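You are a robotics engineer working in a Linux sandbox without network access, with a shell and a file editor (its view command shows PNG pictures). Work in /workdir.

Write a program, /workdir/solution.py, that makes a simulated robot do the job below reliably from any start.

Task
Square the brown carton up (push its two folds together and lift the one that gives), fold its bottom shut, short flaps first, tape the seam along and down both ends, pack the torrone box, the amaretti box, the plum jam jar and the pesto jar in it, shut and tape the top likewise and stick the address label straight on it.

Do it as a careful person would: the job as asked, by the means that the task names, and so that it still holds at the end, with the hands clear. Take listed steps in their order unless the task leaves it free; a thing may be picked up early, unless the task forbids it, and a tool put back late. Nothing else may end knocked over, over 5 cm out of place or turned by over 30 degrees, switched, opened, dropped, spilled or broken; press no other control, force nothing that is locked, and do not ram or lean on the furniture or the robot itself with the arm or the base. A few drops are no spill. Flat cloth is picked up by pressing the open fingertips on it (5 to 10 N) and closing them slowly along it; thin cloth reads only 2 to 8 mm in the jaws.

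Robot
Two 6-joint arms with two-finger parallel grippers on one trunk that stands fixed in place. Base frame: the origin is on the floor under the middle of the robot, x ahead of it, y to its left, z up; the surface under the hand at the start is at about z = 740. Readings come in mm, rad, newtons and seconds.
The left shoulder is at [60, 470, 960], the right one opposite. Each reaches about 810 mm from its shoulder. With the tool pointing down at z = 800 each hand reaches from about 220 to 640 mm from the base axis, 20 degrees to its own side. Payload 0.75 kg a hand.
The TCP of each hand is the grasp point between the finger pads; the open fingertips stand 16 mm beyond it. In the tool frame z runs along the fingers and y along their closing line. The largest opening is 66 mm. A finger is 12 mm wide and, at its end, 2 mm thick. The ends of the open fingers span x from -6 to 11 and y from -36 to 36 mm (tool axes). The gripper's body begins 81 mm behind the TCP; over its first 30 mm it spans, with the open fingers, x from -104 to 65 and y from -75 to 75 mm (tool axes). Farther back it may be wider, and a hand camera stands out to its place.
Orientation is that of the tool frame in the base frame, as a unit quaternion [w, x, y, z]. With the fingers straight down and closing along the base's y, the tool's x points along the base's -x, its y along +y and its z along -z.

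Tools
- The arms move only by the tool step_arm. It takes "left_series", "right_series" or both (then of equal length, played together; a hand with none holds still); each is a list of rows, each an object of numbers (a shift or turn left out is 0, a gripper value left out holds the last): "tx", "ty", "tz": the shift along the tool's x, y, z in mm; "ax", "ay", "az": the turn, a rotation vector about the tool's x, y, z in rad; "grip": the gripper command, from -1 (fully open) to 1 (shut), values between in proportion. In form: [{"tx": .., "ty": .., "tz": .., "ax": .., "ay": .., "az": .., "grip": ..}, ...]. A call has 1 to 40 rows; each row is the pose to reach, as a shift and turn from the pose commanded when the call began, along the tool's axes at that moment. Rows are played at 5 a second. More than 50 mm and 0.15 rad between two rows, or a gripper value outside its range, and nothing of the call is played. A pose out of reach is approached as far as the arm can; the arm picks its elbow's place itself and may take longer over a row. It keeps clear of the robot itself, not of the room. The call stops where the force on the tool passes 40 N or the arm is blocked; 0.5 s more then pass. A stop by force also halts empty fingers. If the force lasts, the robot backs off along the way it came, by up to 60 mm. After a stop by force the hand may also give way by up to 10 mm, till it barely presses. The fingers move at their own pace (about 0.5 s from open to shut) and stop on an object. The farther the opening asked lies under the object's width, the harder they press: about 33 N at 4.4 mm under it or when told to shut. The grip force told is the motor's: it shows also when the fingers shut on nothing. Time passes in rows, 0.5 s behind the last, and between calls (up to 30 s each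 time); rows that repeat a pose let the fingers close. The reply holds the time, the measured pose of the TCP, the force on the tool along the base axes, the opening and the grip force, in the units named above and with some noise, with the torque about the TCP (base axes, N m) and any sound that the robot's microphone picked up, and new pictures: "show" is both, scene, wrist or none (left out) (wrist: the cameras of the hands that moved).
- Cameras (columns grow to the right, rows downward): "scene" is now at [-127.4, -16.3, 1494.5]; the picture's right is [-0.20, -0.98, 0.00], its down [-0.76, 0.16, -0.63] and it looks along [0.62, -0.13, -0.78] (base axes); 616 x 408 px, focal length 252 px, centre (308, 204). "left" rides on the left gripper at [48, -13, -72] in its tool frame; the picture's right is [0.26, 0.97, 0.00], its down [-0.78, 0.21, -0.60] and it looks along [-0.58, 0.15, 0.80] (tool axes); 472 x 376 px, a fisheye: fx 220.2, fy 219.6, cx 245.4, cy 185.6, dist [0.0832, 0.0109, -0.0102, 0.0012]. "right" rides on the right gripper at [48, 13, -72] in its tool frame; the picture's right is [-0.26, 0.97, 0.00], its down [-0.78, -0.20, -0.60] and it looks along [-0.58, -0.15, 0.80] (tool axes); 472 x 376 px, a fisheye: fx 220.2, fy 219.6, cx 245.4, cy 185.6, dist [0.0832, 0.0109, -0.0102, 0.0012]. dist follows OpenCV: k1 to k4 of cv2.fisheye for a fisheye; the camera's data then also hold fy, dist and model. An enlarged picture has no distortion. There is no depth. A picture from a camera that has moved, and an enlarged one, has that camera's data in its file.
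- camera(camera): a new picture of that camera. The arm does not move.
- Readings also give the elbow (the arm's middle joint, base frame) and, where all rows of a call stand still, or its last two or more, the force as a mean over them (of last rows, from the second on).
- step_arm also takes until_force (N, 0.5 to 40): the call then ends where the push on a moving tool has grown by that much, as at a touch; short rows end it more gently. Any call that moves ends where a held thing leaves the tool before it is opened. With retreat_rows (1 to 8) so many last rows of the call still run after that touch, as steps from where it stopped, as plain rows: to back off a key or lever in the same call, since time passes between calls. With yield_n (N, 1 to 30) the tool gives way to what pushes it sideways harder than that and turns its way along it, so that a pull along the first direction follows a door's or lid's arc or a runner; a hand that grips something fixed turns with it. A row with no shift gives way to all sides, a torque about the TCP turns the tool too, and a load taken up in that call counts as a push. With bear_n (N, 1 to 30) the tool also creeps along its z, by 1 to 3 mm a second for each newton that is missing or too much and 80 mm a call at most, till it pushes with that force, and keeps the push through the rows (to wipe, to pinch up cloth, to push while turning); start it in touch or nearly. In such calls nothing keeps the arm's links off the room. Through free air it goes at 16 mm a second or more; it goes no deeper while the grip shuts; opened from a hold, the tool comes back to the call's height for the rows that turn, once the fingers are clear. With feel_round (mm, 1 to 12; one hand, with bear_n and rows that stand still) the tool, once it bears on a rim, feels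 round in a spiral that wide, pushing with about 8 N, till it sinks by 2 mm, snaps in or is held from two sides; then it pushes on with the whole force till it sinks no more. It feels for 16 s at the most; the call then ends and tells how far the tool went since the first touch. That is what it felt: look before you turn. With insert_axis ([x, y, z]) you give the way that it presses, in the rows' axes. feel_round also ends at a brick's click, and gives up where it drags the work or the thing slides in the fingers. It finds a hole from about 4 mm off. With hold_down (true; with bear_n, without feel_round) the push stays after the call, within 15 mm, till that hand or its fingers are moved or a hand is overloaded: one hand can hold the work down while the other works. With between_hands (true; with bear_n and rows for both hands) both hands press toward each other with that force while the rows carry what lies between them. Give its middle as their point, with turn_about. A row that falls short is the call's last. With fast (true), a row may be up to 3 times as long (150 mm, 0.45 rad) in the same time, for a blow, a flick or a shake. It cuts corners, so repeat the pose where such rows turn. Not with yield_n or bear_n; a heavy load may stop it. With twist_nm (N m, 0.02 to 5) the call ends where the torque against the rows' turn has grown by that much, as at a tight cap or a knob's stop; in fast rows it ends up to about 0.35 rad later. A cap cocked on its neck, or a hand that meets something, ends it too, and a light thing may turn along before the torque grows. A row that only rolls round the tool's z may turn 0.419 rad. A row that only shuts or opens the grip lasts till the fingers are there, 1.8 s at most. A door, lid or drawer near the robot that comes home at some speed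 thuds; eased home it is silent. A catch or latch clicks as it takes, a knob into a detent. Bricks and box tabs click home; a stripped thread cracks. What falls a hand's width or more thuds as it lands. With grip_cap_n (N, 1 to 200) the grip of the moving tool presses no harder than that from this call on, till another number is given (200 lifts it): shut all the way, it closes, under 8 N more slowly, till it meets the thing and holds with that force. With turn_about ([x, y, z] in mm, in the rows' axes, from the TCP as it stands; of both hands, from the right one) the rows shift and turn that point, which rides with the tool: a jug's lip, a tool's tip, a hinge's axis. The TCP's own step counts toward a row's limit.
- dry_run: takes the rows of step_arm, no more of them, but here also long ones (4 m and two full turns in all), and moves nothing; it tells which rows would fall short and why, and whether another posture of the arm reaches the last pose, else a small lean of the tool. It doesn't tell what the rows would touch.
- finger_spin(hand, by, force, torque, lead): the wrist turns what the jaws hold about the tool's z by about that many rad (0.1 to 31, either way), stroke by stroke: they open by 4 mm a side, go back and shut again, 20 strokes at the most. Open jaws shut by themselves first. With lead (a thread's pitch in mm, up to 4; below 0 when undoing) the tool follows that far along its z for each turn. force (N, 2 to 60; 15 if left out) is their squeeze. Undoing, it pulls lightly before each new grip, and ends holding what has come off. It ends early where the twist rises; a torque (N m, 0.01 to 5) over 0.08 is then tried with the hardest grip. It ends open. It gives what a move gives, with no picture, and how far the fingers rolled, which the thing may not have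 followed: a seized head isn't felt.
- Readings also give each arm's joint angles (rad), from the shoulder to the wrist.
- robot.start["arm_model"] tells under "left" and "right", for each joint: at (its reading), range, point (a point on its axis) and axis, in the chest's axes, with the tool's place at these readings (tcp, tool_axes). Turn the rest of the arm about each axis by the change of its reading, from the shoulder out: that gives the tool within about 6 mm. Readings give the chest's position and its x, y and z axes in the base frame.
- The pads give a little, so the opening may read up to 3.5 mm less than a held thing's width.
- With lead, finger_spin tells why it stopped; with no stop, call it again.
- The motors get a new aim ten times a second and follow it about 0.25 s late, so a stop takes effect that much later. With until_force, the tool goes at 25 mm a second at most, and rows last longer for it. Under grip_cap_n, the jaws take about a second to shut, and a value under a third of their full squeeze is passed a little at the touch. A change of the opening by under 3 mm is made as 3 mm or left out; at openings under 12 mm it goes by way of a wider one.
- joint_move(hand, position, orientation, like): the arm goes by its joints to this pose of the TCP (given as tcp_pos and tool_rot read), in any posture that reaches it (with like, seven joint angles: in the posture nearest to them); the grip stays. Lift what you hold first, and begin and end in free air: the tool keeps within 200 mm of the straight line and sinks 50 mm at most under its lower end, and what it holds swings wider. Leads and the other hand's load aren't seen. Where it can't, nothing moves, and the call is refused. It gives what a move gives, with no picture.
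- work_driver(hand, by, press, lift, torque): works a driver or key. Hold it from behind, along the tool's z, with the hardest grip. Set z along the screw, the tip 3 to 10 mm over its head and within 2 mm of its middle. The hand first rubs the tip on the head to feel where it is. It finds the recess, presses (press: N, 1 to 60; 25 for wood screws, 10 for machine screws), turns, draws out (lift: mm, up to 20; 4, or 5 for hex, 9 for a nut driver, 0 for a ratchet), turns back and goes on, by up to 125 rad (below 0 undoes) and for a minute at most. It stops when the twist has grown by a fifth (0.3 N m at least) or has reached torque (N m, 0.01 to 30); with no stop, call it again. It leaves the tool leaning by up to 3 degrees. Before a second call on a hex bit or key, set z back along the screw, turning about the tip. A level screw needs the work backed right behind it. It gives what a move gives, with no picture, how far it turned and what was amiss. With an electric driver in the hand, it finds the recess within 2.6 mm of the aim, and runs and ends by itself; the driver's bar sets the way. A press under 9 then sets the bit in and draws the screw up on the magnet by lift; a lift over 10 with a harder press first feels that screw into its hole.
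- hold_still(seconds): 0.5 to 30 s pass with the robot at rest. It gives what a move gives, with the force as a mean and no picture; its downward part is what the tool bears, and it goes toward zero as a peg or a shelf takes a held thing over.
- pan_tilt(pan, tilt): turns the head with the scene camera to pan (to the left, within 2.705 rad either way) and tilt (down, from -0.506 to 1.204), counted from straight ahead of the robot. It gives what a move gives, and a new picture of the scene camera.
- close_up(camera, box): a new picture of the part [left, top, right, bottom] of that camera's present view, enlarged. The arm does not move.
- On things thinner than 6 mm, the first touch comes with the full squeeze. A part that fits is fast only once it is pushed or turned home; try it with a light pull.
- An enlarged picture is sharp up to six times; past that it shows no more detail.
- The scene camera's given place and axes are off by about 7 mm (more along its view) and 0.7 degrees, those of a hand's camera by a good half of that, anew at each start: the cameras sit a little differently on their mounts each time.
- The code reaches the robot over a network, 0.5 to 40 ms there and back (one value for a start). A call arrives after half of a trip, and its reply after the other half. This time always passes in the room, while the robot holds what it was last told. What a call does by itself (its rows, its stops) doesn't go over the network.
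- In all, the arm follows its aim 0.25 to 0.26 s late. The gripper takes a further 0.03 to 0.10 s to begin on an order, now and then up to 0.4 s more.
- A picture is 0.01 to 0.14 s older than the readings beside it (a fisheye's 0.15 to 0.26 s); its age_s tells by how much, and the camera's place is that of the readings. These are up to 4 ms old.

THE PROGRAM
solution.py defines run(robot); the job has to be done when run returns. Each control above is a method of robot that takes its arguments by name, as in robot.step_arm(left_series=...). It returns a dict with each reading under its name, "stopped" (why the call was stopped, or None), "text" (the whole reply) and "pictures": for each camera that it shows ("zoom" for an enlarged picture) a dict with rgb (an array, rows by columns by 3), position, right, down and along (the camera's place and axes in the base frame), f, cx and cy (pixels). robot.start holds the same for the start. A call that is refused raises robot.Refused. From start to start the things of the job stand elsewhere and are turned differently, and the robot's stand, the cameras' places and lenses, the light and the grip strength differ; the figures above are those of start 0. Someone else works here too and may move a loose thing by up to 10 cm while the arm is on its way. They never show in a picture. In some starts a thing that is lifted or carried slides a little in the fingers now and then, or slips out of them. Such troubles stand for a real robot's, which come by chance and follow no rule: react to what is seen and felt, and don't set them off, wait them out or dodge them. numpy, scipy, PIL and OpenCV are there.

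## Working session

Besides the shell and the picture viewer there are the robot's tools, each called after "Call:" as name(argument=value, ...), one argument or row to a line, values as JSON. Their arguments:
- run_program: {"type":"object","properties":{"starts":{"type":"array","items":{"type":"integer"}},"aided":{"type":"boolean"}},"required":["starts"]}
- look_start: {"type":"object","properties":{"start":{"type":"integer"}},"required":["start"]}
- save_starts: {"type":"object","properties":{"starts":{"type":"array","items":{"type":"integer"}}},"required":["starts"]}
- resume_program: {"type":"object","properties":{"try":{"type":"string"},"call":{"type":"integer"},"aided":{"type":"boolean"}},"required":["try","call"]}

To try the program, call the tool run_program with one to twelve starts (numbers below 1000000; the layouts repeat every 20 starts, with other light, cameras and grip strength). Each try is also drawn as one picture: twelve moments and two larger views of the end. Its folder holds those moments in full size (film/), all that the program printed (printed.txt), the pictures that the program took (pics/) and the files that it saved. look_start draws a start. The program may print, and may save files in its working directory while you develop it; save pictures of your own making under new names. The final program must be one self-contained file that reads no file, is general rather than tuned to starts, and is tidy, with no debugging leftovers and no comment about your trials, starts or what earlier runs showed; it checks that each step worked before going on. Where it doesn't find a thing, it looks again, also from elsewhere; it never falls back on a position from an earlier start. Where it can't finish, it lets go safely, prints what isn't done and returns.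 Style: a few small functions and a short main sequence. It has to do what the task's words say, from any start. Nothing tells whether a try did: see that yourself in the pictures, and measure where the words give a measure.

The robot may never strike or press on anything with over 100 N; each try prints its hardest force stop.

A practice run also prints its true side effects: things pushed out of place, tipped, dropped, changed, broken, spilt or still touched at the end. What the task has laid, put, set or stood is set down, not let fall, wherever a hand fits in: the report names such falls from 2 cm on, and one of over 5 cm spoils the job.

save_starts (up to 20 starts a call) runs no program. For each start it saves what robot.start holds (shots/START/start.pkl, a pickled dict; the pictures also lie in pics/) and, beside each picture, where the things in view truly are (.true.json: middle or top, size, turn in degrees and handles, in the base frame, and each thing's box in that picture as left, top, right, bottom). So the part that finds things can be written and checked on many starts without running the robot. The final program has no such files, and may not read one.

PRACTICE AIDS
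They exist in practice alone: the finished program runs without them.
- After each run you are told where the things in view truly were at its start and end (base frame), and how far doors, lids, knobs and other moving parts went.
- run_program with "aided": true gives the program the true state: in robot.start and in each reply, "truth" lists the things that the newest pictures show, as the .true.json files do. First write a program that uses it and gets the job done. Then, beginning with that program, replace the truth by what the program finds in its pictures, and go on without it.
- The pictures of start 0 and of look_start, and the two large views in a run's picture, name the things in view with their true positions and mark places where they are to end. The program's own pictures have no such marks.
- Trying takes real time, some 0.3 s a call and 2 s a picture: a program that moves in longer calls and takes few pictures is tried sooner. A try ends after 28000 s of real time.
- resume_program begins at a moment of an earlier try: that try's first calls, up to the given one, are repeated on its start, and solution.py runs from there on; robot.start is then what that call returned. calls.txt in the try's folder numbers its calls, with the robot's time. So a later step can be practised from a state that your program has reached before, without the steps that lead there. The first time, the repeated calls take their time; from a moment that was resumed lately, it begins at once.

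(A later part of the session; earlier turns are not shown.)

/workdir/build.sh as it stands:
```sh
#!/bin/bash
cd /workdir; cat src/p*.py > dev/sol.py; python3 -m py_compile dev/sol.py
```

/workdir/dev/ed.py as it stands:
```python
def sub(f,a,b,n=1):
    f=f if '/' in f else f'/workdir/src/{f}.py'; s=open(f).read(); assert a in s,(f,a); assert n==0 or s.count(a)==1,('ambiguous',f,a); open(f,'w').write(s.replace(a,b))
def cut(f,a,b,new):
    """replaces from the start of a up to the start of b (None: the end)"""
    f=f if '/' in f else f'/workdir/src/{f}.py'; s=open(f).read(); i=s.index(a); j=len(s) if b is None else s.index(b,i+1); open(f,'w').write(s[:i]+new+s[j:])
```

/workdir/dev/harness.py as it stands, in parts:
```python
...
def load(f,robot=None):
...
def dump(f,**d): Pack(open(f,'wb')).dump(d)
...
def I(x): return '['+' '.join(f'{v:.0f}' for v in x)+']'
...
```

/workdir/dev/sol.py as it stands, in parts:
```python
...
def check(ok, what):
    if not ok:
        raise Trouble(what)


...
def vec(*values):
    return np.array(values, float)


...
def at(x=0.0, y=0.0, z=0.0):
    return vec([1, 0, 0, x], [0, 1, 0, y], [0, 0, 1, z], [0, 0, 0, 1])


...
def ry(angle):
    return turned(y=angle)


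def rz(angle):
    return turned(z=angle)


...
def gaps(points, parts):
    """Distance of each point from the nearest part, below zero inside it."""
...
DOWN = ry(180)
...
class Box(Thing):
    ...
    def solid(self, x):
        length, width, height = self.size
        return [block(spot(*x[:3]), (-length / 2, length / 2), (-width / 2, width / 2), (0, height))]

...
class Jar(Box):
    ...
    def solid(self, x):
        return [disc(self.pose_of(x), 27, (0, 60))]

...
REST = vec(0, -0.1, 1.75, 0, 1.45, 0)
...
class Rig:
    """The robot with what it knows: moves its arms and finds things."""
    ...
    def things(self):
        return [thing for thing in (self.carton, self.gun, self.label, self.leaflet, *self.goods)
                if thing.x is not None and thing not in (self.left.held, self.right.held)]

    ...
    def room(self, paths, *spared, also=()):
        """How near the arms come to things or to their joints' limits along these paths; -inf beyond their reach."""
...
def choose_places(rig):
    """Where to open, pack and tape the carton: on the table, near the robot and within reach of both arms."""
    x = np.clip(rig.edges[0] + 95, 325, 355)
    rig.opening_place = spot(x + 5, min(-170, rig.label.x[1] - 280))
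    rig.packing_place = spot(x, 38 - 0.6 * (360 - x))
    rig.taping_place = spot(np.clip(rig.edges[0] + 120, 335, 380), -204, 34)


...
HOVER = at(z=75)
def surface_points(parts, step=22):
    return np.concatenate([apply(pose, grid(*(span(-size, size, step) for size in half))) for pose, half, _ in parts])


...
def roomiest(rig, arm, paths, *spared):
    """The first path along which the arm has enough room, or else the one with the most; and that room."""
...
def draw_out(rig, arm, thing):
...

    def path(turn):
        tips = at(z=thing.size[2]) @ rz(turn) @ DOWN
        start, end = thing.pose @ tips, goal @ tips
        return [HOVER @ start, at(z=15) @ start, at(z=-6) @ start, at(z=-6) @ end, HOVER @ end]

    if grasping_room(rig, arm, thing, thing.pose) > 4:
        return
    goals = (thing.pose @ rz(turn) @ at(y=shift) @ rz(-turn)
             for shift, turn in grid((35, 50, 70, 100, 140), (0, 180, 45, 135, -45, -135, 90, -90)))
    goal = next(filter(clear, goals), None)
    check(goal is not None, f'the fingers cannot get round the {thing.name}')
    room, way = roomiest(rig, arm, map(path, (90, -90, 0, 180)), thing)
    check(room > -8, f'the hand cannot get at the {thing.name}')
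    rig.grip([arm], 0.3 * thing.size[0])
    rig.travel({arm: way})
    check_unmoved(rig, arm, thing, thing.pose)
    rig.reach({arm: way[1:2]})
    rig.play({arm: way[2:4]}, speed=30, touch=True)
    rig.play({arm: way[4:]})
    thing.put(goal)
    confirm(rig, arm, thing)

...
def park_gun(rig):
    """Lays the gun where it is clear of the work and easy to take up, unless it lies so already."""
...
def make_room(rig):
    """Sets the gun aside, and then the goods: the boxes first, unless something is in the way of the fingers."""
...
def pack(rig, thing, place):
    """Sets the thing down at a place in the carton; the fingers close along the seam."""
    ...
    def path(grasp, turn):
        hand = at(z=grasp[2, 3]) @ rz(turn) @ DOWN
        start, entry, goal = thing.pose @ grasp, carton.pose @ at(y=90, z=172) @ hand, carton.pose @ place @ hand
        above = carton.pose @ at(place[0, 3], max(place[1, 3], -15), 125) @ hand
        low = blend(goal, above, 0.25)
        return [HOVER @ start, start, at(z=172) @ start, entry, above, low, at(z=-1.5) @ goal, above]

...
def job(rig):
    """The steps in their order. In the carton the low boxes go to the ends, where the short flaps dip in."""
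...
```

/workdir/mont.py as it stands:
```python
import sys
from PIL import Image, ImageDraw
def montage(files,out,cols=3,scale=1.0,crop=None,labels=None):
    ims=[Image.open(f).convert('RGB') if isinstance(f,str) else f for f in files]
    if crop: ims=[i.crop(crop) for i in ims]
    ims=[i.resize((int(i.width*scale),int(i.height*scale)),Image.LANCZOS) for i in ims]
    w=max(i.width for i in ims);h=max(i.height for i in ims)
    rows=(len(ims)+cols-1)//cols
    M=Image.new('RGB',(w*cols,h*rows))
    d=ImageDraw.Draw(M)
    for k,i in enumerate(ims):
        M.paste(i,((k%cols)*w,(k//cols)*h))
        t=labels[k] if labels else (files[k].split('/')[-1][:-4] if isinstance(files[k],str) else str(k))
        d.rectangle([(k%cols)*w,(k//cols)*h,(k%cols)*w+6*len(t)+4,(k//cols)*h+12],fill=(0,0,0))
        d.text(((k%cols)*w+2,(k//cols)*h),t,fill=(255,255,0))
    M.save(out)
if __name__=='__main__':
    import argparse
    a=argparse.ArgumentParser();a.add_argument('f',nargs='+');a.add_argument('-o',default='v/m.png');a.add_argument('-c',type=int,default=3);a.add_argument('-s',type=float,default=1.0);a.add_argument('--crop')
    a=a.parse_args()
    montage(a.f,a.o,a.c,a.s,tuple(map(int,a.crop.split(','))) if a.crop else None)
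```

View /workdir/runs/109_start255/film.png

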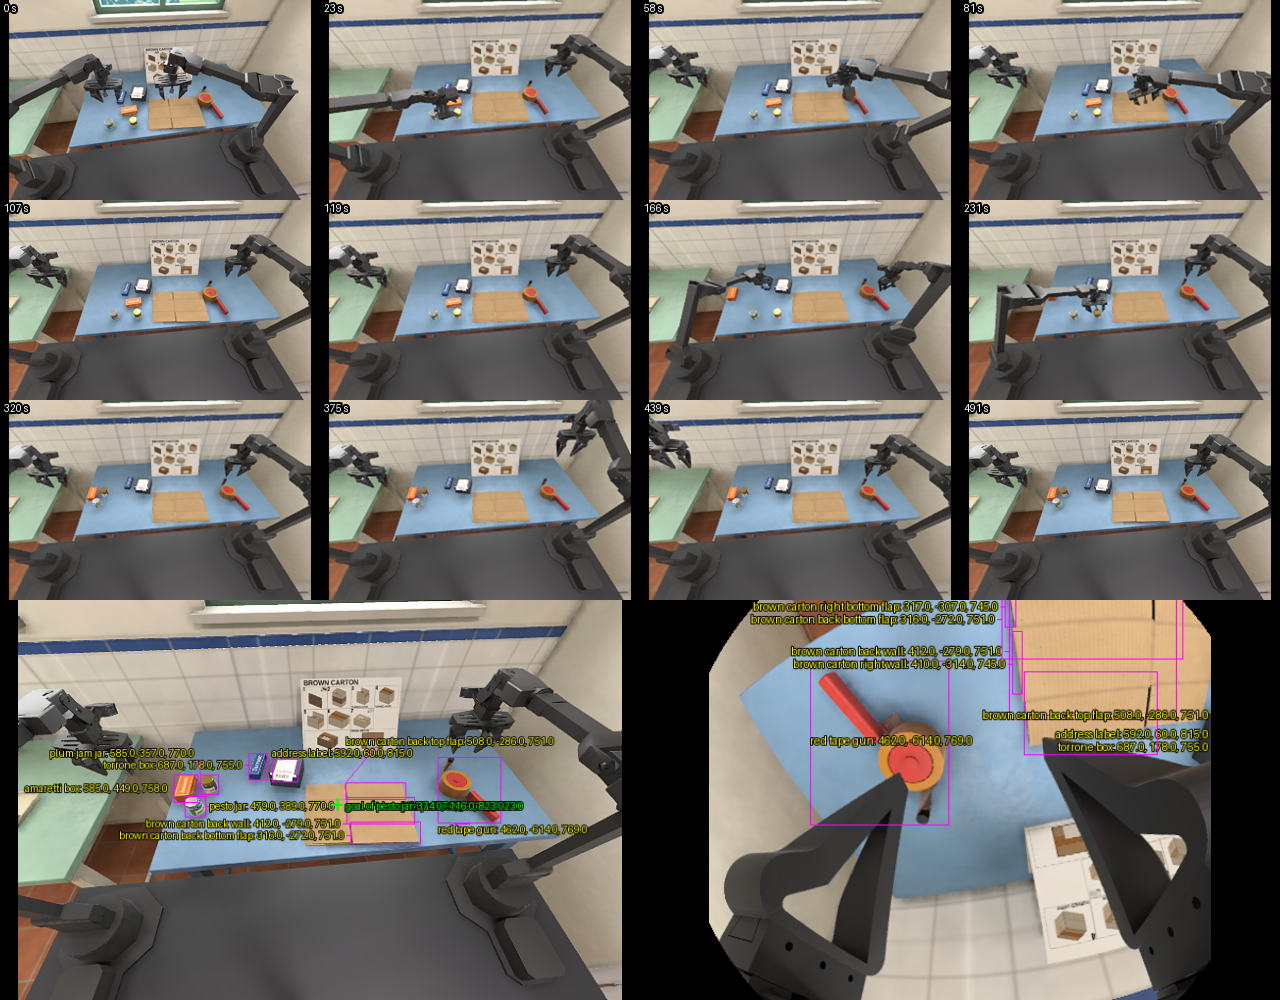

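```bash
cd /workdir; cp solution.py state/sol_109.py; ls runs/109_start255/pics | wc -l; ls runs/109_start255/pics | head -5; sed -n 1,3p runs/109_start255/calls.txt; cat src/p4*.py | sed -n 1,175p
```

```text
216
000_left.json
000_left.png
000_right.json
000_right.png
000_scene.json
1 1.7 s joint_move
2 3.6 s joint_move
3 4.7 s pan_tilt
# -------------------------------------------------------------------------------------------------------- things

LENGTH, WIDTH, CARD, FLAP = 230.0, 160.0, 3.5, 81.5
LONG_WALL, SHORT_WALL = 55.6, 52.0
NEAR, RIGHT, FAR, LEFT = range(4)
HUB, HANDLE = at(-104.5, 59.5), at(-182, 33.5, -6)
LABEL_HEIGHT = 75.0
Resting = namedtuple('Resting', 'roll pitch height')


class Thing:
    """Something on the table. Its state x begins with its place and its yaw.

    solid gives the room that it takes up, visible the parts to look for, screens those that may hide them.
    """
    spread = vec(30, 30, 15)
    stray, enough = 30, 0.4
    x, loose, dropped = None, (), False

    def first_guess(self):
        return np.zeros(3)

    def pose_of(self, x):
        return spot(*x[:3])

    @property
    def pose(self):
        return self.pose_of(self.x)

    @property
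    def fallen(self):
        return self.x is not None and any(self.x[3:] > 0.5)

    def put(self, pose):
        self.x = np.r_[pose[:2, 3], yaw_of(pose), self.x[3:]]

    @property
    def rough_style(self):
        return self.style

    def trials(self, x, turns):
        return [[turn] for turn in turns]

    def visible(self, x):
        return self.solid(x)

    def sharpest(self, x):
        """The shape and the style by which it is measured."""
        return self.visible, self.style

    def screens(self, x):
        return []

    def likely(self, picture, places):
        return np.full(len(places), True)

    def merit(self, x, picture):
        return 0

    def shows_enough(self, x, picture, share):
        return share >= self.enough


class Box(Thing):
    spread = vec(1, 1, 2)
    stray, enough = 65, 0.45
    turns = span(-90, 80, 10)
    region = (205, 700), (-220, 560)
    squeeze, opening, mass = 10, 66, 0.1
    grasp_height, grasp_turns = 17, (0, 180)

    def __init__(self, name, colour, size):
        self.name, self.colour, self.size = name, colour, vec(*size)

    def solid(self, x):
        length, width, height = self.size
        return [block(spot(*x[:3]), (-length / 2, length / 2), (-width / 2, width / 2), (0, height))]

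    @property
    def style(self):
        return Style(is_warm) if self.colour is is_orange else Style(off_table, is_table)

    @property
    def rough_style(self):
        return Style(self.colour)

    @property
    def thickness(self):
        return self.size[1]

    def grasps(self, for_work):
        return [at(z=self.grasp_height) @ rz(turn) @ ry(lean) @ DOWN
                for lean in ([0] if for_work else [0, 25, -25]) for turn in self.grasp_turns]

    def top_colours(self, picture, places, height):
        points = np.c_[places, np.full(len(places), TABLE + height)]
        return picture.colours(points[:, None] + grid((-12, 0, 12), (-12, 0, 12), [0]))

    def likely(self, picture, places):
        return self.colour(self.top_colours(picture, places, self.size[2])).mean(1) > 0.3


class Jar(Box):
    """x goes on with its tilt: 0 standing, 90 fallen over with its lid toward its yaw."""
    rough_style = Style(is_jar)
    squeeze, mass = 15, 0.15
    grasp_height, grasp_turns = 20, span(0, 330, 30)

    def __init__(self, name, tint):
        super().__init__(name, is_metal, (54, 54, 60))
        self.tint = tint

    def first_guess(self):
        return np.zeros(4)

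    @property
    def spread(self):
        return vec(2, 2, 4 if self.fallen else 1e-3, 1e-3)

    def pose_of(self, x):
        return spot(*x[:3]) @ (at(z=26) @ ry(90) @ at(z=-30) if x[3] > 45 else at())

    def trials(self, x, turns):
        if self.dropped:
            return [(0, 0), *grid(span(0, 345, 15), [90])]
        return grid(turns, [90]) if self.fallen else [(0, 0)]

    def solid(self, x):
        return [disc(self.pose_of(x), 27, (0, 60))]

    def visible(self, x):
        return [disc(self.pose_of(x), 23.5, (4, 60))]

    def lid(self, x):
        return [disc(self.pose_of(x), 24, (59.5, 60))]

    def sharpest(self, x):
        return super().sharpest(x) if x[3] > 45 else (self.lid, Style(is_lid, anything))

    def grasps(self, for_work):
        if self.fallen and not for_work:
            return [at(z=22) @ ry(-lean) @ rz(turn) @ DOWN @ at(z=3) for lean in (45, 55, 35, 90) for turn in (0, 180)]
        return super().grasps(for_work)

    def likely(self, picture, places):
        if self.dropped or self.fallen:
            return is_jar(self.top_colours(picture, places, 30)).mean(1) > 0.3
        return super().likely(picture, places)

    def merit(self, x, picture):
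        return 2 * self.contrast(x, picture) - (0.3 if x[3] > 45 else 2 * self.mottling(x, picture))

    def shows_enough(self, x, picture, share):
        return share >= self.enough and (x[3] < 45 or self.contrast(x, picture) > 0.04)

    def contrast(self, x, picture):
        """How plainly the filling differs from the lid in the way of its tint: greener, or less green."""
        points = apply(self.pose_of(x), grid(span(-20, 20, 5), span(-20, 20, 5), span(5, 60, 5)))
        filling, lid = (first_hit(picture.eye, points, [disc(self.pose_of(x), 22, z)]) for z in ((4, 33), (47, 60)))
        green = np.nan_to_num(greenness(picture.colours(points[None])[0]))
        filling, lid = (green[part].sum() / (part.sum() + 10) for part in (filling < lid, lid < filling))
        return self.tint * (filling - lid)

    def mottling(self, x, picture):
        """How uneven the picture is where the top of the lid should be."""
        points = apply(self.pose_of(x), grid(span(-14, 14, 2), span(-14, 14, 2), [60]))
        shades = np.log(np.nan_to_num(picture.colours(points[None])[0]) + 6)
        return np.abs(shades - np.median(shades, 0)).mean()


class Label(Thing):
    """The label on its feeder; its x axis runs along it, away from the end that stands over the feeder's edge."""
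    name, style = 'label', Style(is_white)
    turns = span(-50, 50, 10)
    region = (400, 720), (-100, 350)
```

```bash
cd /workdir; awk '$2>150 && $2<185' runs/109_start255/calls.txt | tr '\n' ';' | cut -c1-1500; echo; ls runs/109_start255/pics | grep png | tr '\n' ' ' | cut -c1-1800; echo; cat dev/world.py
```

```text
147 152.2 s step_arm;148 153.0 s step_arm;149 153.7 s step_arm;150 154.8 s step_arm;151 155.6 s step_arm;152 156.3 s step_arm;153 157.3 s step_arm;154 158.0 s step_arm;155 159.3 s step_arm;156 160.4 s hold_still;157 160.4 s camera;158 160.6 s close_up;159 161.9 s step_arm;160 163.4 s joint_move;161 164.4 s hold_still;162 164.5 s camera;163 165.7 s step_arm;164 166.4 s step_arm;165 167.2 s step_arm;166 168.2 s hold_still;167 168.3 s camera;168 169.1 s step_arm;169 171.4 s step_arm;170 172.4 s step_arm;171 174.7 s step_arm;172 176.3 s joint_move;173 177.6 s joint_move;174 177.6 s close_up;175 178.9 s step_arm;176 181.3 s step_arm;177 182.2 s step_arm;178 184.6 s step_arm;

000_left.png 000_right.png 000_scene.png 003_scene.png 004_scene.png 005_zoom.png 006_scene.png 007_zoom.png 008_zoom.png 009_zoom.png 014_left.png 017_left.png 021_left.png 024_left.png 028_left.png 032_left.png 036_left.png 039_left.png 044_left.png 048_left.png 051_left.png 056_left.png 063_right.png 067_right.png 070_right.png 075_right.png 080_right.png 083_right.png 089_right.png 093_right.png 096_right.png 100_right.png 105_right.png 108_right.png 111_zoom.png 113_scene.png 114_zoom.png 115_scene.png 116_zoom.png 117_scene.png 118_zoom.png 119_scene.png 120_zoom.png 121_scene.png 122_zoom.png 123_scene.png 124_zoom.png 125_scene.png 126_zoom.png 127_zoom.png 128_zoom.png 129_zoom.png 134_right.png 137_right.png 153_right.png 154_zoom.png 159_left.png 163_left.png 180_left.png 181_zoom.png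 185_left.png 191_left.png 199_zoom.png 207_zoom.png 215_zoom.png 223_zoom.png 237_zoom.png 238_zoom.png 239_zoom.png 243_left.png 248_left.png 262_left.png 263_zoom.png 267_left.png 270_left.png 283_left.png 284_zoom.png 292_zoom.png 299_zoom.png 307_zoom.png 314_zoom.png 329_zoom.png 330_zoom.png 331_zoom.png 332_zoom.png 333_zoom.png 340_zoom.png 348_zoom.png 355_zoom.png 363_zoom.png 377_zoom.png 378_zoom.png 379_zoom.png 380_zoom.png 381_zoom.png 388_zoom.png 396_zoom.png 403_zoom.png 410_zoom.png 424_zoom.png 425_zoom.png 426_zoom.png 427_zoom.png 428_zoom.png 436_zoom.png 443_zoom.png 451_zoom.png 458_zoom.png 

"""a rig with the true layout of a surveyed start, for offline checks"""
import sys; sys.path[:0]=['/workdir/dev']
from harness import *
from sol import *
def world(n,robot=None):
    if robot is None: robot=type('R',(),{'start':pickle.load(open(f'/workdir/shots/{n}/start.pkl','rb'))})
    rig=Rig(robot); W=pickle.load(open('/workdir/state/worlds.pkl','rb'))[n]
    for th,x in zip((rig.carton,rig.leaflet,rig.gun,rig.label,*rig.goods),W['x']): th.x=np.r_[x,0] if isinstance(th,(Jar,Gun)) and len(x)==3 else x.copy()
    rig.edges=W['edges']; return rig
if __name__=='__main__':
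    W={}
    for n in (1,2,3,6,9,11,12,16,18,19):
        F=sorted(glob.glob(f'/workdir/runs/056_start{n}/shots/*.pkl')); S=[shot(f) for f in F[:2]+F[28:]]; rig=S[-1]['rig'] if len(S)>2 else S[1]['rig']
        new=Rig(type('R',(),{'start':pickle.load(open(f'/workdir/shots/{n}/start.pkl','rb'))})); new.arms=new.left,new.right=rig.arms
        ov=S[2 if len(S)>2 else 1]['pic']; new.overview=lambda:ov; new.turn_head=lambda *a:0; new.zoom=lambda P,m:ov
        ths=(new.carton,new.leaflet,new.gun,new.label,*new.goods)
        for th in ths: new.find(th)
        W[n]={'x':[th.x for th in ths],'edges':table_edges(new)}; print(n,np.array(W[n]['edges']),[th.x[:3].round().astype(int).tolist() for th in ths[1:4]])
    pickle.dump(W,open('/workdir/state/worlds.pkl','wb'))
```

```bash
cd /workdir; P=runs/109_start255/pics; python3 mont.py $P/159_left.png $P/163_left.png $P/180_left.png $P/181_zoom.png $P/185_left.png $P/191_left.png $P/199_zoom.png $P/129_zoom.png -c 4 -s 0.8 -o v/a.png; grep -n "hold_still\|camera" runs/109_start255/calls.txt | sed -n 50,75p | tr '\n' ';'
```

```text
93:93 95.6 s camera;96:96 106.9 s camera;98:98 107.0 s camera;100:100 107.9 s camera;102:102 109.2 s camera;104:104 109.5 s camera;106:106 109.8 s camera;108:108 110.1 s camera;115:115 121.0 s hold_still;116:116 121.0 s camera;118:118 123.4 s hold_still;119:119 123.4 s camera;132:132 136.6 s hold_still;133:133 136.7 s camera;137:137 141.1 s hold_still;138:138 141.1 s camera;141:141 144.2 s hold_still;142:142 144.2 s camera;156:156 160.4 s hold_still;157:157 160.4 s camera;161:161 164.4 s hold_still;162:162 164.5 s camera;166:166 168.2 s hold_still;167:167 168.3 s camera;213:213 229.3 s hold_still;214:214 229.4 s camera;
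```

View /workdir/v/a.png

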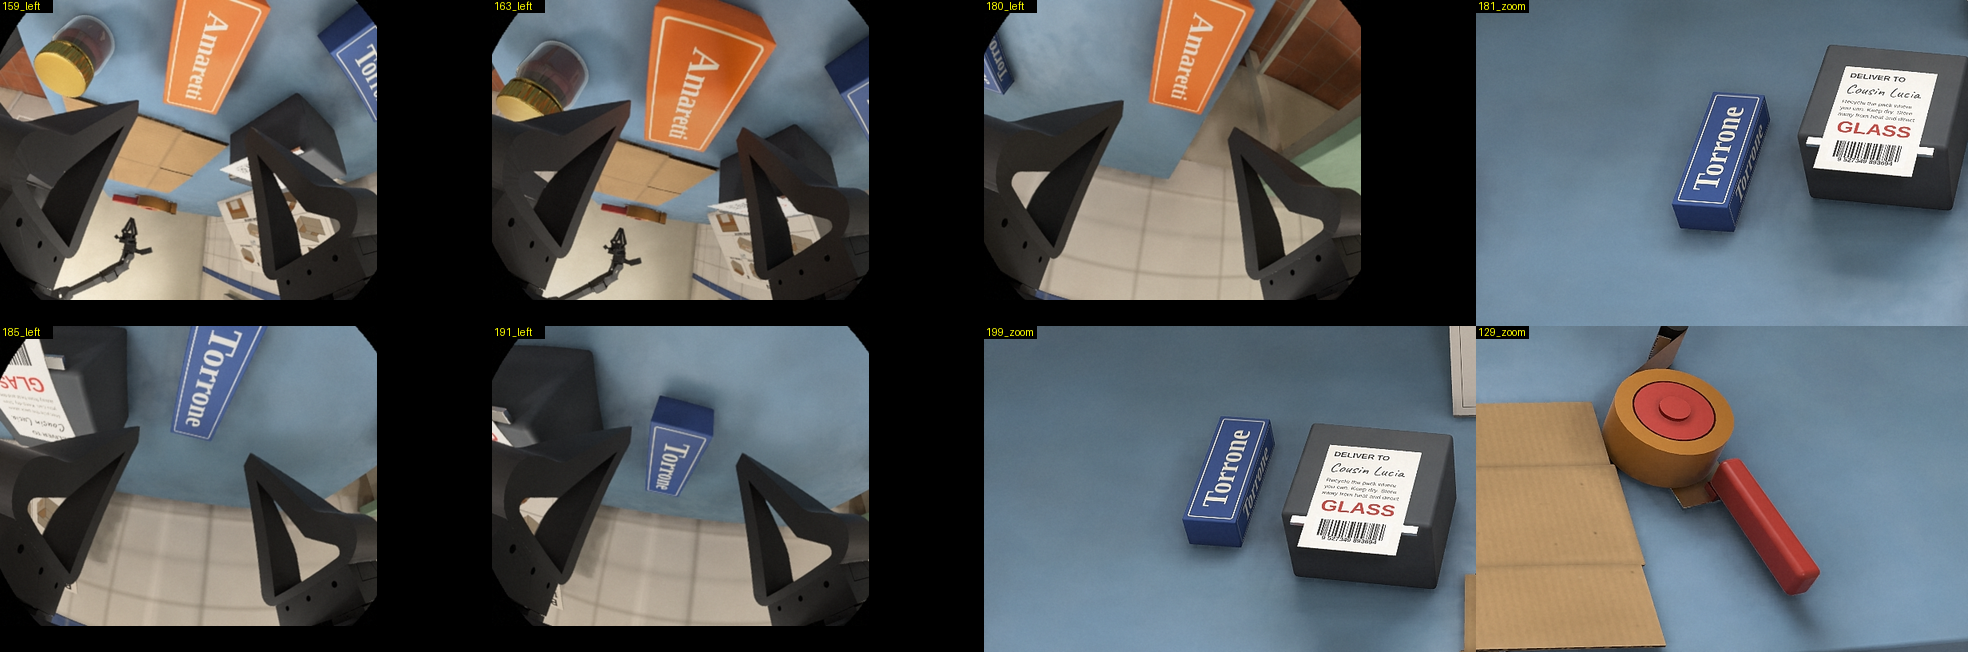

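```bash
cd /workdir; ls -d runs/09[6-9]_* runs/104_* | tr '\n' ' '; echo; cat > dev/worlds20.py <<'E'
"""all 20 layouts, as found by the program"""
from world import *
W={}
for d in sorted(glob.glob('/workdir/runs/09[689]_*')+glob.glob('/workdir/runs/104_*')):
    if not os.path.exists(d+'/ck_1.pkl'): continue
    rig=load(d+'/ck_1.pkl')['rig']; n=int(d.split('start')[1])
    x=[th.x for th in (rig.carton,rig.leaflet,rig.gun,rig.label,*rig.goods)]
    key=next((k for k,w in W.items() if norm(w['x'][0][:2]-x[0][:2])<12 and norm(w['x'][3][:2]-x[3][:2])<12 and norm(w['x'][4][:2]-x[4][:2])<12 and norm(w['x'][7][:2]-x[7][:2])<12),None)
    if key is None: W[n]={'x':x,'edges':rig.edges}
for n,w in sorted(W.items(),key=lambda kv:kv[0]%20): print(n,n%20,I(w['edges']),*[I(x[:3]) for x in w['x']])
pickle.dump(W,open('/workdir/state/worlds20.pkl','wb'))
E
cd dev; python3 worlds20.py; sed -n 175,290p ../src/p4*.py; grep -n "def choose_places" -A32 sol.py; grep -n "def find_things" -A16 sol.py
```

```text
runs/096_start200 runs/096_start201 runs/096_start202 runs/096_start203 runs/096_start204 runs/096_start205 runs/096_start206 runs/096_start207 runs/096_start208 runs/096_start209 runs/096_start210 runs/096_start211 runs/097_start204 runs/098_start204 runs/098_start212 runs/098_start213 runs/098_start214 runs/098_start215 runs/098_start216 runs/098_start217 runs/098_start218 runs/098_start219 runs/098_start220 runs/098_start221 runs/098_start222 runs/099_start223 runs/099_start224 runs/099_start225 runs/099_start226 runs/099_start227 runs/099_start228 runs/099_start229 runs/099_start230 runs/099_start231 runs/099_start235 runs/099_start236 runs/099_start239 runs/104_start240 runs/104_start241 runs/104_start242 runs/104_start243 runs/104_start244 runs/104_start245 runs/104_start246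 runs/104_start247 runs/104_start248 runs/104_start249 runs/104_start250 runs/104_start251 
220 0 [195 -848 552] [356 -121 12] [703 -108 -0] [534 -427 15] [581 200 20] [370 236 -90] [451 144 -92] [284 124 -0] [267 246 -0]
221 1 [249 -844 552] [473 -89 -2] [755 -137 2] [594 -449 10] [625 194 17] [489 154 36] [480 280 -5] [343 114 -0] [301 194 0]
222 2 [195 -952 444] [388 -165 29] [643 -235 0] [485 -521 30] [497 110 7] [315 52 -91] [396 79 -88] [236 -4 0] [224 69 -0]
223 3 [195 -948 448] [383 -191 -17] [673 -136 -0] [480 -540 -3] [559 46 -7] [313 34 51] [448 57 -80] [270 157 -0] [434 207 -0]
204 4 [195 -848 548] [346 -71 -1] [644 -152 -1] [402 -433 9] [509 140 -0] [312 146 -89] [396 140 -89] [229 106 0] [367 257 -0]
225 5 [246 -844 552] [361 -97 17] [750 -22 5] [560 -419 12] [608 121 -7] [407 317 26] [521 131 -88] [419 108 -0] [321 122 -0]
226 6 [195 -896 496] [369 -133 -9] [531 -153 -5] [474 -487 6] [505 175 -1] [315 88 82] [366 258 60] [396 85 -0] [229 168 -0]
227 7 [243 -892 504] [447 -115 1] [746 -192 0] [508 -477 9] [606 98 0] [485 203 -6] [493 97 -89] [406 58 -0] [336 188 0]
228 8 [195 -952 444] [347 -174 -0] [644 -259 -0] [402 -537 8] [509 37 -0] [274 -2 -12] [396 38 -89] [380 162 -0] [240 107 0]
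229 9 [195 -848 548] [458 -56 -1] [671 -154 -7] [468 -462 31] [601 145 27] [360 164 80] [469 150 -90] [278 99 0] [275 255 0]
230 10 [195 -896 500] [342 -154 19] [693 -228 -2] [492 -490 18] [575 124 15] [404 82 -86] [421 262 -37] [280 47 -0] [259 134 -0]
231 11 [195 -996 396] [325 -271 16] [616 -359 -2] [438 -604 6] [497 85 -13] [363 -13 81] [256 156 -9] [221 -61 -0] [217 54 0]
212 12 [243 -900 496] [422 -136 23] [722 -290 -4] [480 -489 15] [626 72 1] [418 98 -84] [505 110 -74] [304 69 -0] [363 250 0]
213 13 [195 -900 492] [343 -161 28] [689 -272 3] [444 -489 28] [581 69 6] [408 185 -22] [465 64 -50] [274 36 -0] [265 127 -0]
214 14 [195 -796 596] [395 -20 0] [694 -98 0] [454 -382 9] [555 192 0] [359 196 -89] [442 191 -89] [270 141 0] [369 322 -0]
215 15 [243 -896 500] [424 -118 -4] [760 -229 -3] [485 -452 8] [593 63 -13] [620 196 -11] [469 134 -84] [358 104 0] [366 261 -0]
216 16 [195 -940 452] [302 -198 -7] [627 -287 -4] [422 -553 21] [556 47 11] [309 50 -88] [406 112 63] [229 9 0] [235 109 0]
217 17 [195 -948 452] [344 -171 -0] [642 -254 -0] [401 -533 9] [505 41 -0] [308 46 -89] [392 41 -89] [220 108 0] [306 183 -0]
218 18 [246 -852 548] [394 -114 23] [739 -197 2] [537 -434 -2] [618 179 -6] [410 248 85] [526 229 -80] [529 105 -0] [355 96 0]
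219 19 [195 -888 508] [390 -145 -33] [651 -238 1] [401 -520 0] [493 91 13] [298 101 -91] [395 98 -89] [262 226 0] [381 229 0]
    region = (400, 720), (-100, 350)
    enough = 0.7
    opening, thickness = 10, 0

    def solid(self, x):
        """The feeder, and a wide berth round the sticky end."""
        return [block(spot(*x[:3]), (-33, 87), (-62, 62), (0, LABEL_HEIGHT)),
                block(spot(*x[:3]), (-69, -33), (-50, 50), (LABEL_HEIGHT - 12, LABEL_HEIGHT + 12))]

    def visible(self, x):
        return [block(spot(*x[:3]), (-57, 57), (-38, 38), (LABEL_HEIGHT, LABEL_HEIGHT + 0.2))]


class Leaflet(Thing):
    """The sheet that leans at the back of the table; its place is the middle of its foot."""
    name, style = 'leaflet', Style(is_lid, is_table, 10)
    turns = span(-15, 15, 5)
    region = (480, 840), (-480, 120)
    enough = 0.15

    def solid(self, x):
        return [block(spot(*x[:3]) @ ry(27), (0, 100), (-210, 210), (0, 297))]

    def visible(self, x):
        return [block(spot(*x[:3]) @ ry(27), (0, 2), (-210, 210), (0, 120))]


class Gun(Thing):
    """Its place is that of its hub; x goes on with the number of the way in which it rests, 0 unless it has fallen.

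    Its own frame lies in the roller, with x from the handle to the roller and z away from the plate.
    size is that of its roll.
    """
    name, style = 'tape gun', Style(is_red, None, 5, 20)
    spread = vec(30, 30, 15, 1e-3)
    turns = span(-50, 70, 6)
    region = (240, 740), (-880, -120)
    restings = [Resting(0, 0, 29), Resting(180, 4, 29), Resting(-90, 21.2, 54.5), Resting(-90, -48.3, 54.5)]
    size, squeeze, mass = vec(109, 109, 53), 200, 0.3

    def first_guess(self):
        return np.zeros(4)

    def resting(self, x):
        return self.restings[round(x[3])]

    @property
    def on_edge(self):
        """Whether it stands on the rim of its roll, with the plate to its right."""
        return self.resting(self.x).roll == -90

    @property
    def thickness(self):
        return self.size[2] if self.on_edge else 22

    @property
    def opening(self):
        return 66 if self.fallen else 45

    def trials(self, x, turns):
        return grid(span(-180, 174, 6), range(len(self.restings))) if self.dropped else grid(turns, [x[3]])

    def frame(self, x):
        roll, pitch, height = self.resting(x)
        return spot(*x[:3]) @ at(z=height) @ ry(-pitch) @ rx(roll) @ inv(HUB)

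    def grasps(self, for_work):
        """It is taken by its handle, or across its roll where it stands on edge."""
        frame = inv(self.pose) @ self.frame(self.x)
        points = [(0, -2, 80)] if self.on_edge else [apply(frame, (x, HANDLE[1, 3], 0)) + (0, 0, -6)
                                                     for x in ((-210, -240) if self.fallen else (-182, -225))]
        hands = (at(*point) @ ry(lean) @ rz(turn) @ DOWN
                 for lean, point, turn in product((0, -25, 25), points, (0, 180)))
        parts = self.dull_parts(frame) + self.red_parts(frame)
        return [hand for hand in hands if gaps(apply(hand, hand_points(66)), parts).min() > 3]

    def solid(self, x):
        return self.dull_parts(self.frame(x)) + self.red_parts(self.frame(x), (-1, 1))

    def visible(self, x):
        return self.red_parts(self.frame(x), {0: [1], 180: [-1]}.get(self.resting(x).roll, [-1, 1]))

    def screens(self, x):
        return self.dull_parts(self.frame(x))

    def likely(self, picture, places):
        return off_table(picture.colours(np.c_[places, np.full(len(places), TABLE + 42)][None])[0])

    def merit(self, x, picture):
        """How well the red and the orange in the picture agree with where the gun would show them."""
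        frame = self.frame(x)
        points = apply(frame, (-150, 45, 0)) + grid(span(-200, 200, 7), span(-200, 200, 7), [0])
        dull, colours = self.dull_parts(frame), picture.colours(points[None])[0]
        red, tape, plate = (first_hit(picture.eye, points, parts)
                            for parts in (self.red_parts(frame, (-1, 1)), dull[:2], dull[2:]))
        red, tape = red < np.minimum(tape, plate), tape < np.minimum(red, plate)
        return (2 * np.sum(red & is_red(colours)) / (np.sum(red | is_red(colours)) + 20)
                + np.sum(tape & is_orange(colours)) / (np.sum(tape) + 20))

    def shows_enough(self, x, picture, share):
        """The hub alone does not tell which way the gun points."""
        handle = apply(self.frame(x), grid(span(-295, -175, 5), [HANDLE[1, 3]], [0]))
        return share >= self.enough and is_red(picture.colours(handle[None])).sum() > 4

    @staticmethod
    def red_parts(frame, sides=(1,)):
        return [*(disc(frame @ HUB, 37, side * vec(24, 24.5)) for side in sides),
                block(frame, (-295, -166), (23, 44), (-18, 18))]

    @staticmethod
    def dull_parts(frame):
        return [disc(frame @ HUB, 54.5, (-23.5, 23.5)), disc(frame, 12, (-25, 25)),
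                block(frame, (-70, 0), (-5, 45), (-29, -25)), block(frame, (-180, -70), (10, 76), (-29, -25))]


class Carton(Thing):
1291:def choose_places(rig):
1292-    """Where to open, pack and tape the carton: on the table, near the robot and within reach of both arms."""
1293-    x = np.clip(rig.edges[0] + 95, 325, 355)
1294-    rig.opening_place = spot(x + 5, min(-170, rig.label.x[1] - 280))
1295-    rig.packing_place = spot(x, 38 - 0.6 * (360 - x))
1296-    rig.taping_place = spot(np.clip(rig.edges[0] + 120, 335, 380), -204, 34)
1297-
1298-
1299-def survey(rig):
1300-    rig.rest()
1301-    rig.turn_head(*HEAD)
1302-    rig.find(rig.carton)
1303-    rig.find(rig.leaflet)
1304-    calibrate(rig, gather_views(rig))
1305-    check(rig.find(rig.carton) < 5, 'the carton was moved while it was measured')
1306-
1307-
1308-def find_things(rig):
1309-    rig.edges = table_edges(rig)
1310-    for thing in (rig.leaflet, rig.gun, rig.label, *rig.goods):
1311-        rig.find(thing)
1312-    tell_jars_apart(rig)
1313-    rig.gun_home = rig.gun.x
1314-    choose_places(rig)
1315-
1316-
1317-# ---------------------------------------------------------------------------------------------- making up the carton
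1318-
1319-WIDEST_ROLL = 207                                        # beyond it the hands' cameras would touch the table
1320-
1321-
1322-def haul(rig, hand_at, goal):
1323-    """Slides the carton to the goal with hands that press on it."""
1308:def find_things(rig):
1309-    rig.edges = table_edges(rig)
1310-    for thing in (rig.leaflet, rig.gun, rig.label, *rig.goods):
1311-        rig.find(thing)
1312-    tell_jars_apart(rig)
1313-    rig.gun_home = rig.gun.x
1314-    choose_places(rig)
1315-
1316-
1317-# ---------------------------------------------------------------------------------------------- making up the carton
1318-
1319-WIDEST_ROLL = 207                                        # beyond it the hands' cameras would touch the table
1320-
1321-
1322-def haul(rig, hand_at, goal):
1323-    """Slides the carton to the goal with hands that press on it."""
1324-    way = [blend(rig.carton.pose, goal, share) for share in span(0, 1, 0.25)]
```

```bash
cd /workdir; cat > dev/moved.py <<'E'
"""moved.py PART N : plans make_room / pack after one thing has been moved by up to 10 cm; planning only"""
from world import *
import copy
W=pickle.load(open('/workdir/state/worlds20.pkl','rb'))
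def make(n):
    rig=Rig(type('R',(),{'start':pickle.load(open(f'/workdir/shots/{n%20}/start.pkl','rb'))}))
    for th,x in zip((rig.carton,rig.leaflet,rig.gun,rig.label,*rig.goods),W[n]['x']): th.x=x.copy()
    rig.edges=W[n]['edges']; rig.gun_home=rig.gun.x; choose_places(rig)
    for a in rig.arms: a.q=REST.copy(); a.width=66
    return rig
for name in ('grip','travel','reach','play','rest','push'): setattr(Rig,name,lambda *a,**k:None)
Rig.find=lambda *a:0
ACT=[]
sol.carry=lambda rig,arm,th,path:ACT.append('c'); sol.check_unmoved=lambda *a:ACT.append('d'); sol.confirm=lambda *a:0; sol.back_off=lambda rig:0
sol.insist=lambda rig,step,*a,**k:step(rig,*a)
def shove(rig,th,rng):
    for _ in range(30):
        a=rng.uniform(0,2*np.pi); x=th.x.copy(); x[:2]+=rng.uniform(50,100)*vec(np.cos(a),np.sin(a)); P=surface_points(th.solid(x),15); near,right,left=rig.edges
        others=[p for t in rig.things() if t is not th for p in (t.solid(t.x)[:1] if t is rig.label else t.solid(t.x))]
        if gaps(P,others).min()>4 and P[:,0].min()>near-10 and right<P[:,1].min() and P[:,1].max()<left: th.x=x; return True
def opened(rig):
    c=rig.carton; c.stance='upright'; c.x=np.r_[rig.packing_place[:2,3],0,88,-62,-65,-62,-65]
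if __name__=='__main__':
    part,N=int(sys.argv[1]),int(sys.argv[2]); rng=np.random.default_rng(part+10*int(os.environ.get('SEED',0))); tot=bad=0
    for n in sorted(W,key=lambda n:n%20)[part::2]:
        for i in range(N):
            rig=make(n); th=(rig.gun,*rig.goods)[i%5]
            if not shove(rig,th,rng): continue
            x0=th.x.copy(); tot+=1
            try: make_room(rig)
            except Trouble as e: bad+=1; print(n%20,th.name,I(x0),'room:',e,flush=True); continue
            if th is rig.gun:
                if not shove(rig,th,rng): continue
                x0=th.x.copy(); tot+=1
                try: park_gun(rig)
                except Trouble as e: bad+=1; print(n%20,th.name,I(x0),'park:',e,flush=True)
                continue
            opened(rig)
            for _,step,*a in job(rig):
                if step is not pack: continue
                if a[0] is th:
                    if not shove(rig,th,rng): break
                    x0=th.x.copy(); tot+=1
                    try: pack(rig,*a)
                    except Trouble as e: bad+=1; print(n%20,th.name,I(x0),'pack:',e,flush=True)
                    break
                a[0].x=None
    print('bad',bad,'of',tot)
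E
sed -n 290,335p src/p4*.py; cd dev; time python3 moved.py 0 1 2>&1 | tail
```

```text
class Carton(Thing):
    """x goes on with the angle of its walls and those of its four upper flaps, counted inward from straight up.

    Lying, its place is the middle of the wall underneath; standing, it is its own middle, with y along the seam.
    loose names the flaps that have been bent since they were last seen, strips counts the runs of tape on top.
    """
    name = 'carton'
    turns = span(-48, 48, 6)
    region = (260, 560), (-380, 80)
    enough = 0.45
    stance, strips = 'flat', 0

    def first_guess(self):
        return vec(0, 0, 0, 2, 0, 0, 0, 0)

    @property
    def style(self):
        return Style(is_card, is_table, 8, 4) if self.stance in ('flat', 'lying') else Style(is_lit_card, None, 8, 4)

    @property
    def spread(self):
        walls, flaps = {'flat': (1e-3, 1e-3), 'lying': (5, 1e-3)}.get(self.stance, (0.7, 3))
        return vec(30, 30, 15, walls, *[flaps] * 4)

    def trials(self, x, turns):
        return grid(turns, span(6, 86, 10) if self.stance == 'lying' else [x[3]],
                    *([x[4 + wall], *[-60, 0, 50] * (wall in self.loose)] for wall in range(4)))

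    def with_flaps_read(self, x, picture, hidden_by):
        """x with each loose flap at the angle at which its free edges show best, apart from those of other parts."""
        def score(angle):
            flap = self.solid(np.r_[x[:4 + wall], angle, x[5 + wall:]])[3 * wall + 1]
            edges = outline([flap], picture.eye, 6, hidden_by + others)
            apart = norm(unit(edges.points - picture.eye)[:, None] - taken, axis=2).min(1) > 0.007
            edges = Edges(*(values[apart & (edges.local[:, 2] > 8 - FLAP / 2)] for values in edges))
            strengths = colour_steps(picture, edges, 3, Style(is_lit_card, anything))[1] if len(edges.points) else []
            return np.minimum(strengths, 20).sum() / (len(strengths) + 10) + 2 * (abs(angle - self.x[4 + wall]) < 10)

        x = x.copy()
        for wall in self.loose:
            others = [part for number, part in enumerate(self.solid(x)) if number != 3 * wall + 1]
            taken = unit(outline(others, picture.eye, 3, hidden_by).points - picture.eye)
            x[4 + wall] = max(span(-80, 92 if wall in (NEAR, FAR) else 120, 4), key=score)
        return x

    def middle(self, x):
bad 0 of 20
real	1m18.248s
user	1m18.036s
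sys	0m0.375s
```

```bash
cd /workdir; grep -n "stance" dev/sol.py | cut -c1-150; cd dev; (python3 moved.py 0 15 > /tmp/m0 2>&1 & python3 moved.py 1 15 > /tmp/m1 2>&1; wait); cat /tmp/m0 /tmp/m1
```

```text
89:def distance(a, b):
133:    """Distance of each point from the nearest part, below zero inside it."""
443:    """Face normals of the prism whose faces lie at distance 1, and its edges with the two faces of each."""
876:    stance, strips = 'flat', 0
883:        return Style(is_card, is_table, 8, 4) if self.stance in ('flat', 'lying') else Style(is_lit_card, None, 8, 4)
887:        walls, flaps = {'flat': (1e-3, 1e-3), 'lying': (5, 1e-3)}.get(self.stance, (0.7, 3))
891:        return grid(turns, span(6, 86, 10) if self.stance == 'lying' else [x[3]],
912:        if self.stance in ('flat', 'lying'):
914:        return spot(*x[:3]) @ at(z=LONG_WALL + (FLAP if self.stance == 'inverted' else CARD / 2))
927:            below = 90 if self.stance == 'upright' else 0
1001:            misses = {arm: distance(arm.pose, path[-1]) for arm, path in paths.items()}
1144:        if isinstance(thing, Box):
1386:        carton.stance, carton.x[3] = 'flat', 2
1396:    carton.stance = 'lying'
1490:def roll_over(rig, start_of, goal, angle, width, stance, walls):
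1491:    """Takes the carton between the hands, rolls it into another stance and stands it at the packing place."""
1500:    check(distance(rig.left.pose, rig.right.pose) > 225, 'the hands do not hold the carton')
1502:    carton.stance, carton.x[3:], carton.strips = stance, (walls, 0, 0, 0, 0), 0
1512:    if carton.stance == 'lying':
1524:    if carton.stance == 'inverted':
1741:    nearest = np.argmin([distance(arm.pose, pose) for pose in arm.way])
1827:        return x[1] + 0.3 * x[0] + 2 * isinstance(thing, Jar) * min(110, rig.edges[2] - x[1])
1830:    places = grid(span(250, 580, 15), span(190, 460, 15), *(([0], [0]) if isinstance(thing, Jar) else ([0, 90],)))
1935:    waiting = sorted(rig.goods, key=lambda thing: (isinstance(thing, Jar), thing.x[0]))
Still running in the background as job /tmp/bash_jobs.1000/9326cc40d065 (pid 8803).
```

```bash
cat /tmp/m0 /tmp/m1
```

```text
2 amaretti box [426 141 -88] room: the hand cannot get at the amaretti box
8 amaretti box [444 59 -89] room: the hand cannot get at the amaretti box
8 amaretti box [443 70 -89] room: the hand cannot get at the amaretti box
bad 3 of 281
1 torrone box [529 90 36] room: the hand cannot get at the torrone box
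3 amaretti box [447 -16 -80] room: the hand cannot get at the amaretti box
7 amaretti box [539 66 -89] room: the hand cannot get at the amaretti box
11 torrone box [445 -51 81] room: the hand cannot get at the torrone box
13 amaretti box [510 -22 -50] room: the hand cannot get at the amaretti box
17 amaretti box [437 70 -89] room: the hand cannot get at the amaretti box
19 amaretti box [427 44 -89] room: the hand cannot get at the amaretti box
bad 7 of 279
```

```bash
cd /workdir/dev; python3 - <<'E'
from ed import *
sub('p8','''    def path(turn):
        tips = at(z=thing.size[2]) @ rz(turn) @ DOWN
        start, end = thing.pose @ tips, goal @ tips
        return [HOVER @ start, at(z=15) @ start, at(z=-6) @ start, at(z=-6) @ end, HOVER @ end]
''','''    def path(lean, turn):
        tips = at(z=thing.size[2]) @ rz(turn) @ ry(lean) @ DOWN
        start, end = thing.pose @ tips, goal @ tips
        return [start @ at(z=-75), start @ at(z=-15), at(z=-6) @ start, at(z=-6) @ end, end @ at(z=-75)]
''')
sub('p8','''    room, way = roomiest(rig, arm, map(path, (90, -90, 0, 180)), thing)
    check(room > -8, f'the hand cannot get at the {thing.name}')
''','''    ways = (roomiest(rig, arm, (path(*choice) for choice in product(leans, (90, -90, 0, 180))), thing)
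            for leans in ([0], [45, -45]))
    way = next((way for room, way in ways if room > -8), None)
    check(way is not None, f'the hand cannot get at the {thing.name}')
''')
E
cd ..; ./build.sh; cat > dev/moved1.py <<'E'
from moved import *
cases=[(2,1,426,141),(8,1,444,59),(8,1,443,70),(1,0,529,90),(3,1,447,-16),(7,1,539,66),(11,0,445,-51),(13,1,510,-22),(17,1,437,70),(19,1,427,44),(15,0,687,178),(15,0,718,196),(15,0,700,250),(15,0,660,290),(18,2,625,80),(18,1,626,250),(12,1,590,170)]
f=sol.roomiest
for l,g,x,y in cases[int(sys.argv[1])::2]:
    n=next(n for n in W if n%20==l); rig=make(n); th=rig.goods[g]; th.x[:2]=x,y; out=[]
    Rig.travel=lambda rig,p:out.append('%s lean %.0f room %.0f'%(I(p[rig.left][2][:2,3]),np.degrees(np.arccos(-p[rig.left][2][2,2]-1e-9)),rig.room(p,min(rig.goods,key=lambda t:norm(t.x[:2]-p[rig.left][2][:2,3])))))
    try: make_room(rig); r='ok'
    except Trouble as e: r=e
    print(l,th.name,x,y,r,out,flush=True)
E
cd dev; (python3 moved1.py 0 > /tmp/m0 2>&1 & python3 moved1.py 1 > /tmp/m1 2>&1; wait); cat /tmp/m0 /tmp/m1
```

```text
2 amaretti box 426 141 ok ['[426 141] lean 45 room 10']
8 amaretti box 443 70 ok ['[443 70] lean 45 room 7']
3 amaretti box 447 -16 ok ['[447 -16] lean 45 room 9']
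11 torrone box 445 -51 ok ['[445 -51] lean 45 room 17']
17 amaretti box 437 70 ok ['[437 70] lean 45 room 8']
15 torrone box 687 178 ok ['[687 178] lean 45 room 1']
15 torrone box 700 250 ok ['[700 250] lean 45 room 6']
18 plum jam jar 625 80 ok ['[526 229] lean 0 room -3', '[625 80] lean 45 room -7']
12 amaretti box 590 170 ok []
8 amaretti box 444 59 ok ['[444 59] lean 45 room 6']
1 torrone box 529 90 ok ['[529 90] lean 45 room 4']
7 amaretti box 539 66 ok ['[539 66] lean 45 room 14']
13 amaretti box 510 -22 the hand cannot get at the amaretti box []
19 amaretti box 427 44 ok ['[427 44] lean 45 room 7']
15 torrone box 718 196 ok ['[718 196] lean 45 room 9']
15 torrone box 660 290 ok []
18 amaretti box 626 250 the fingers cannot get round the amaretti box []
```

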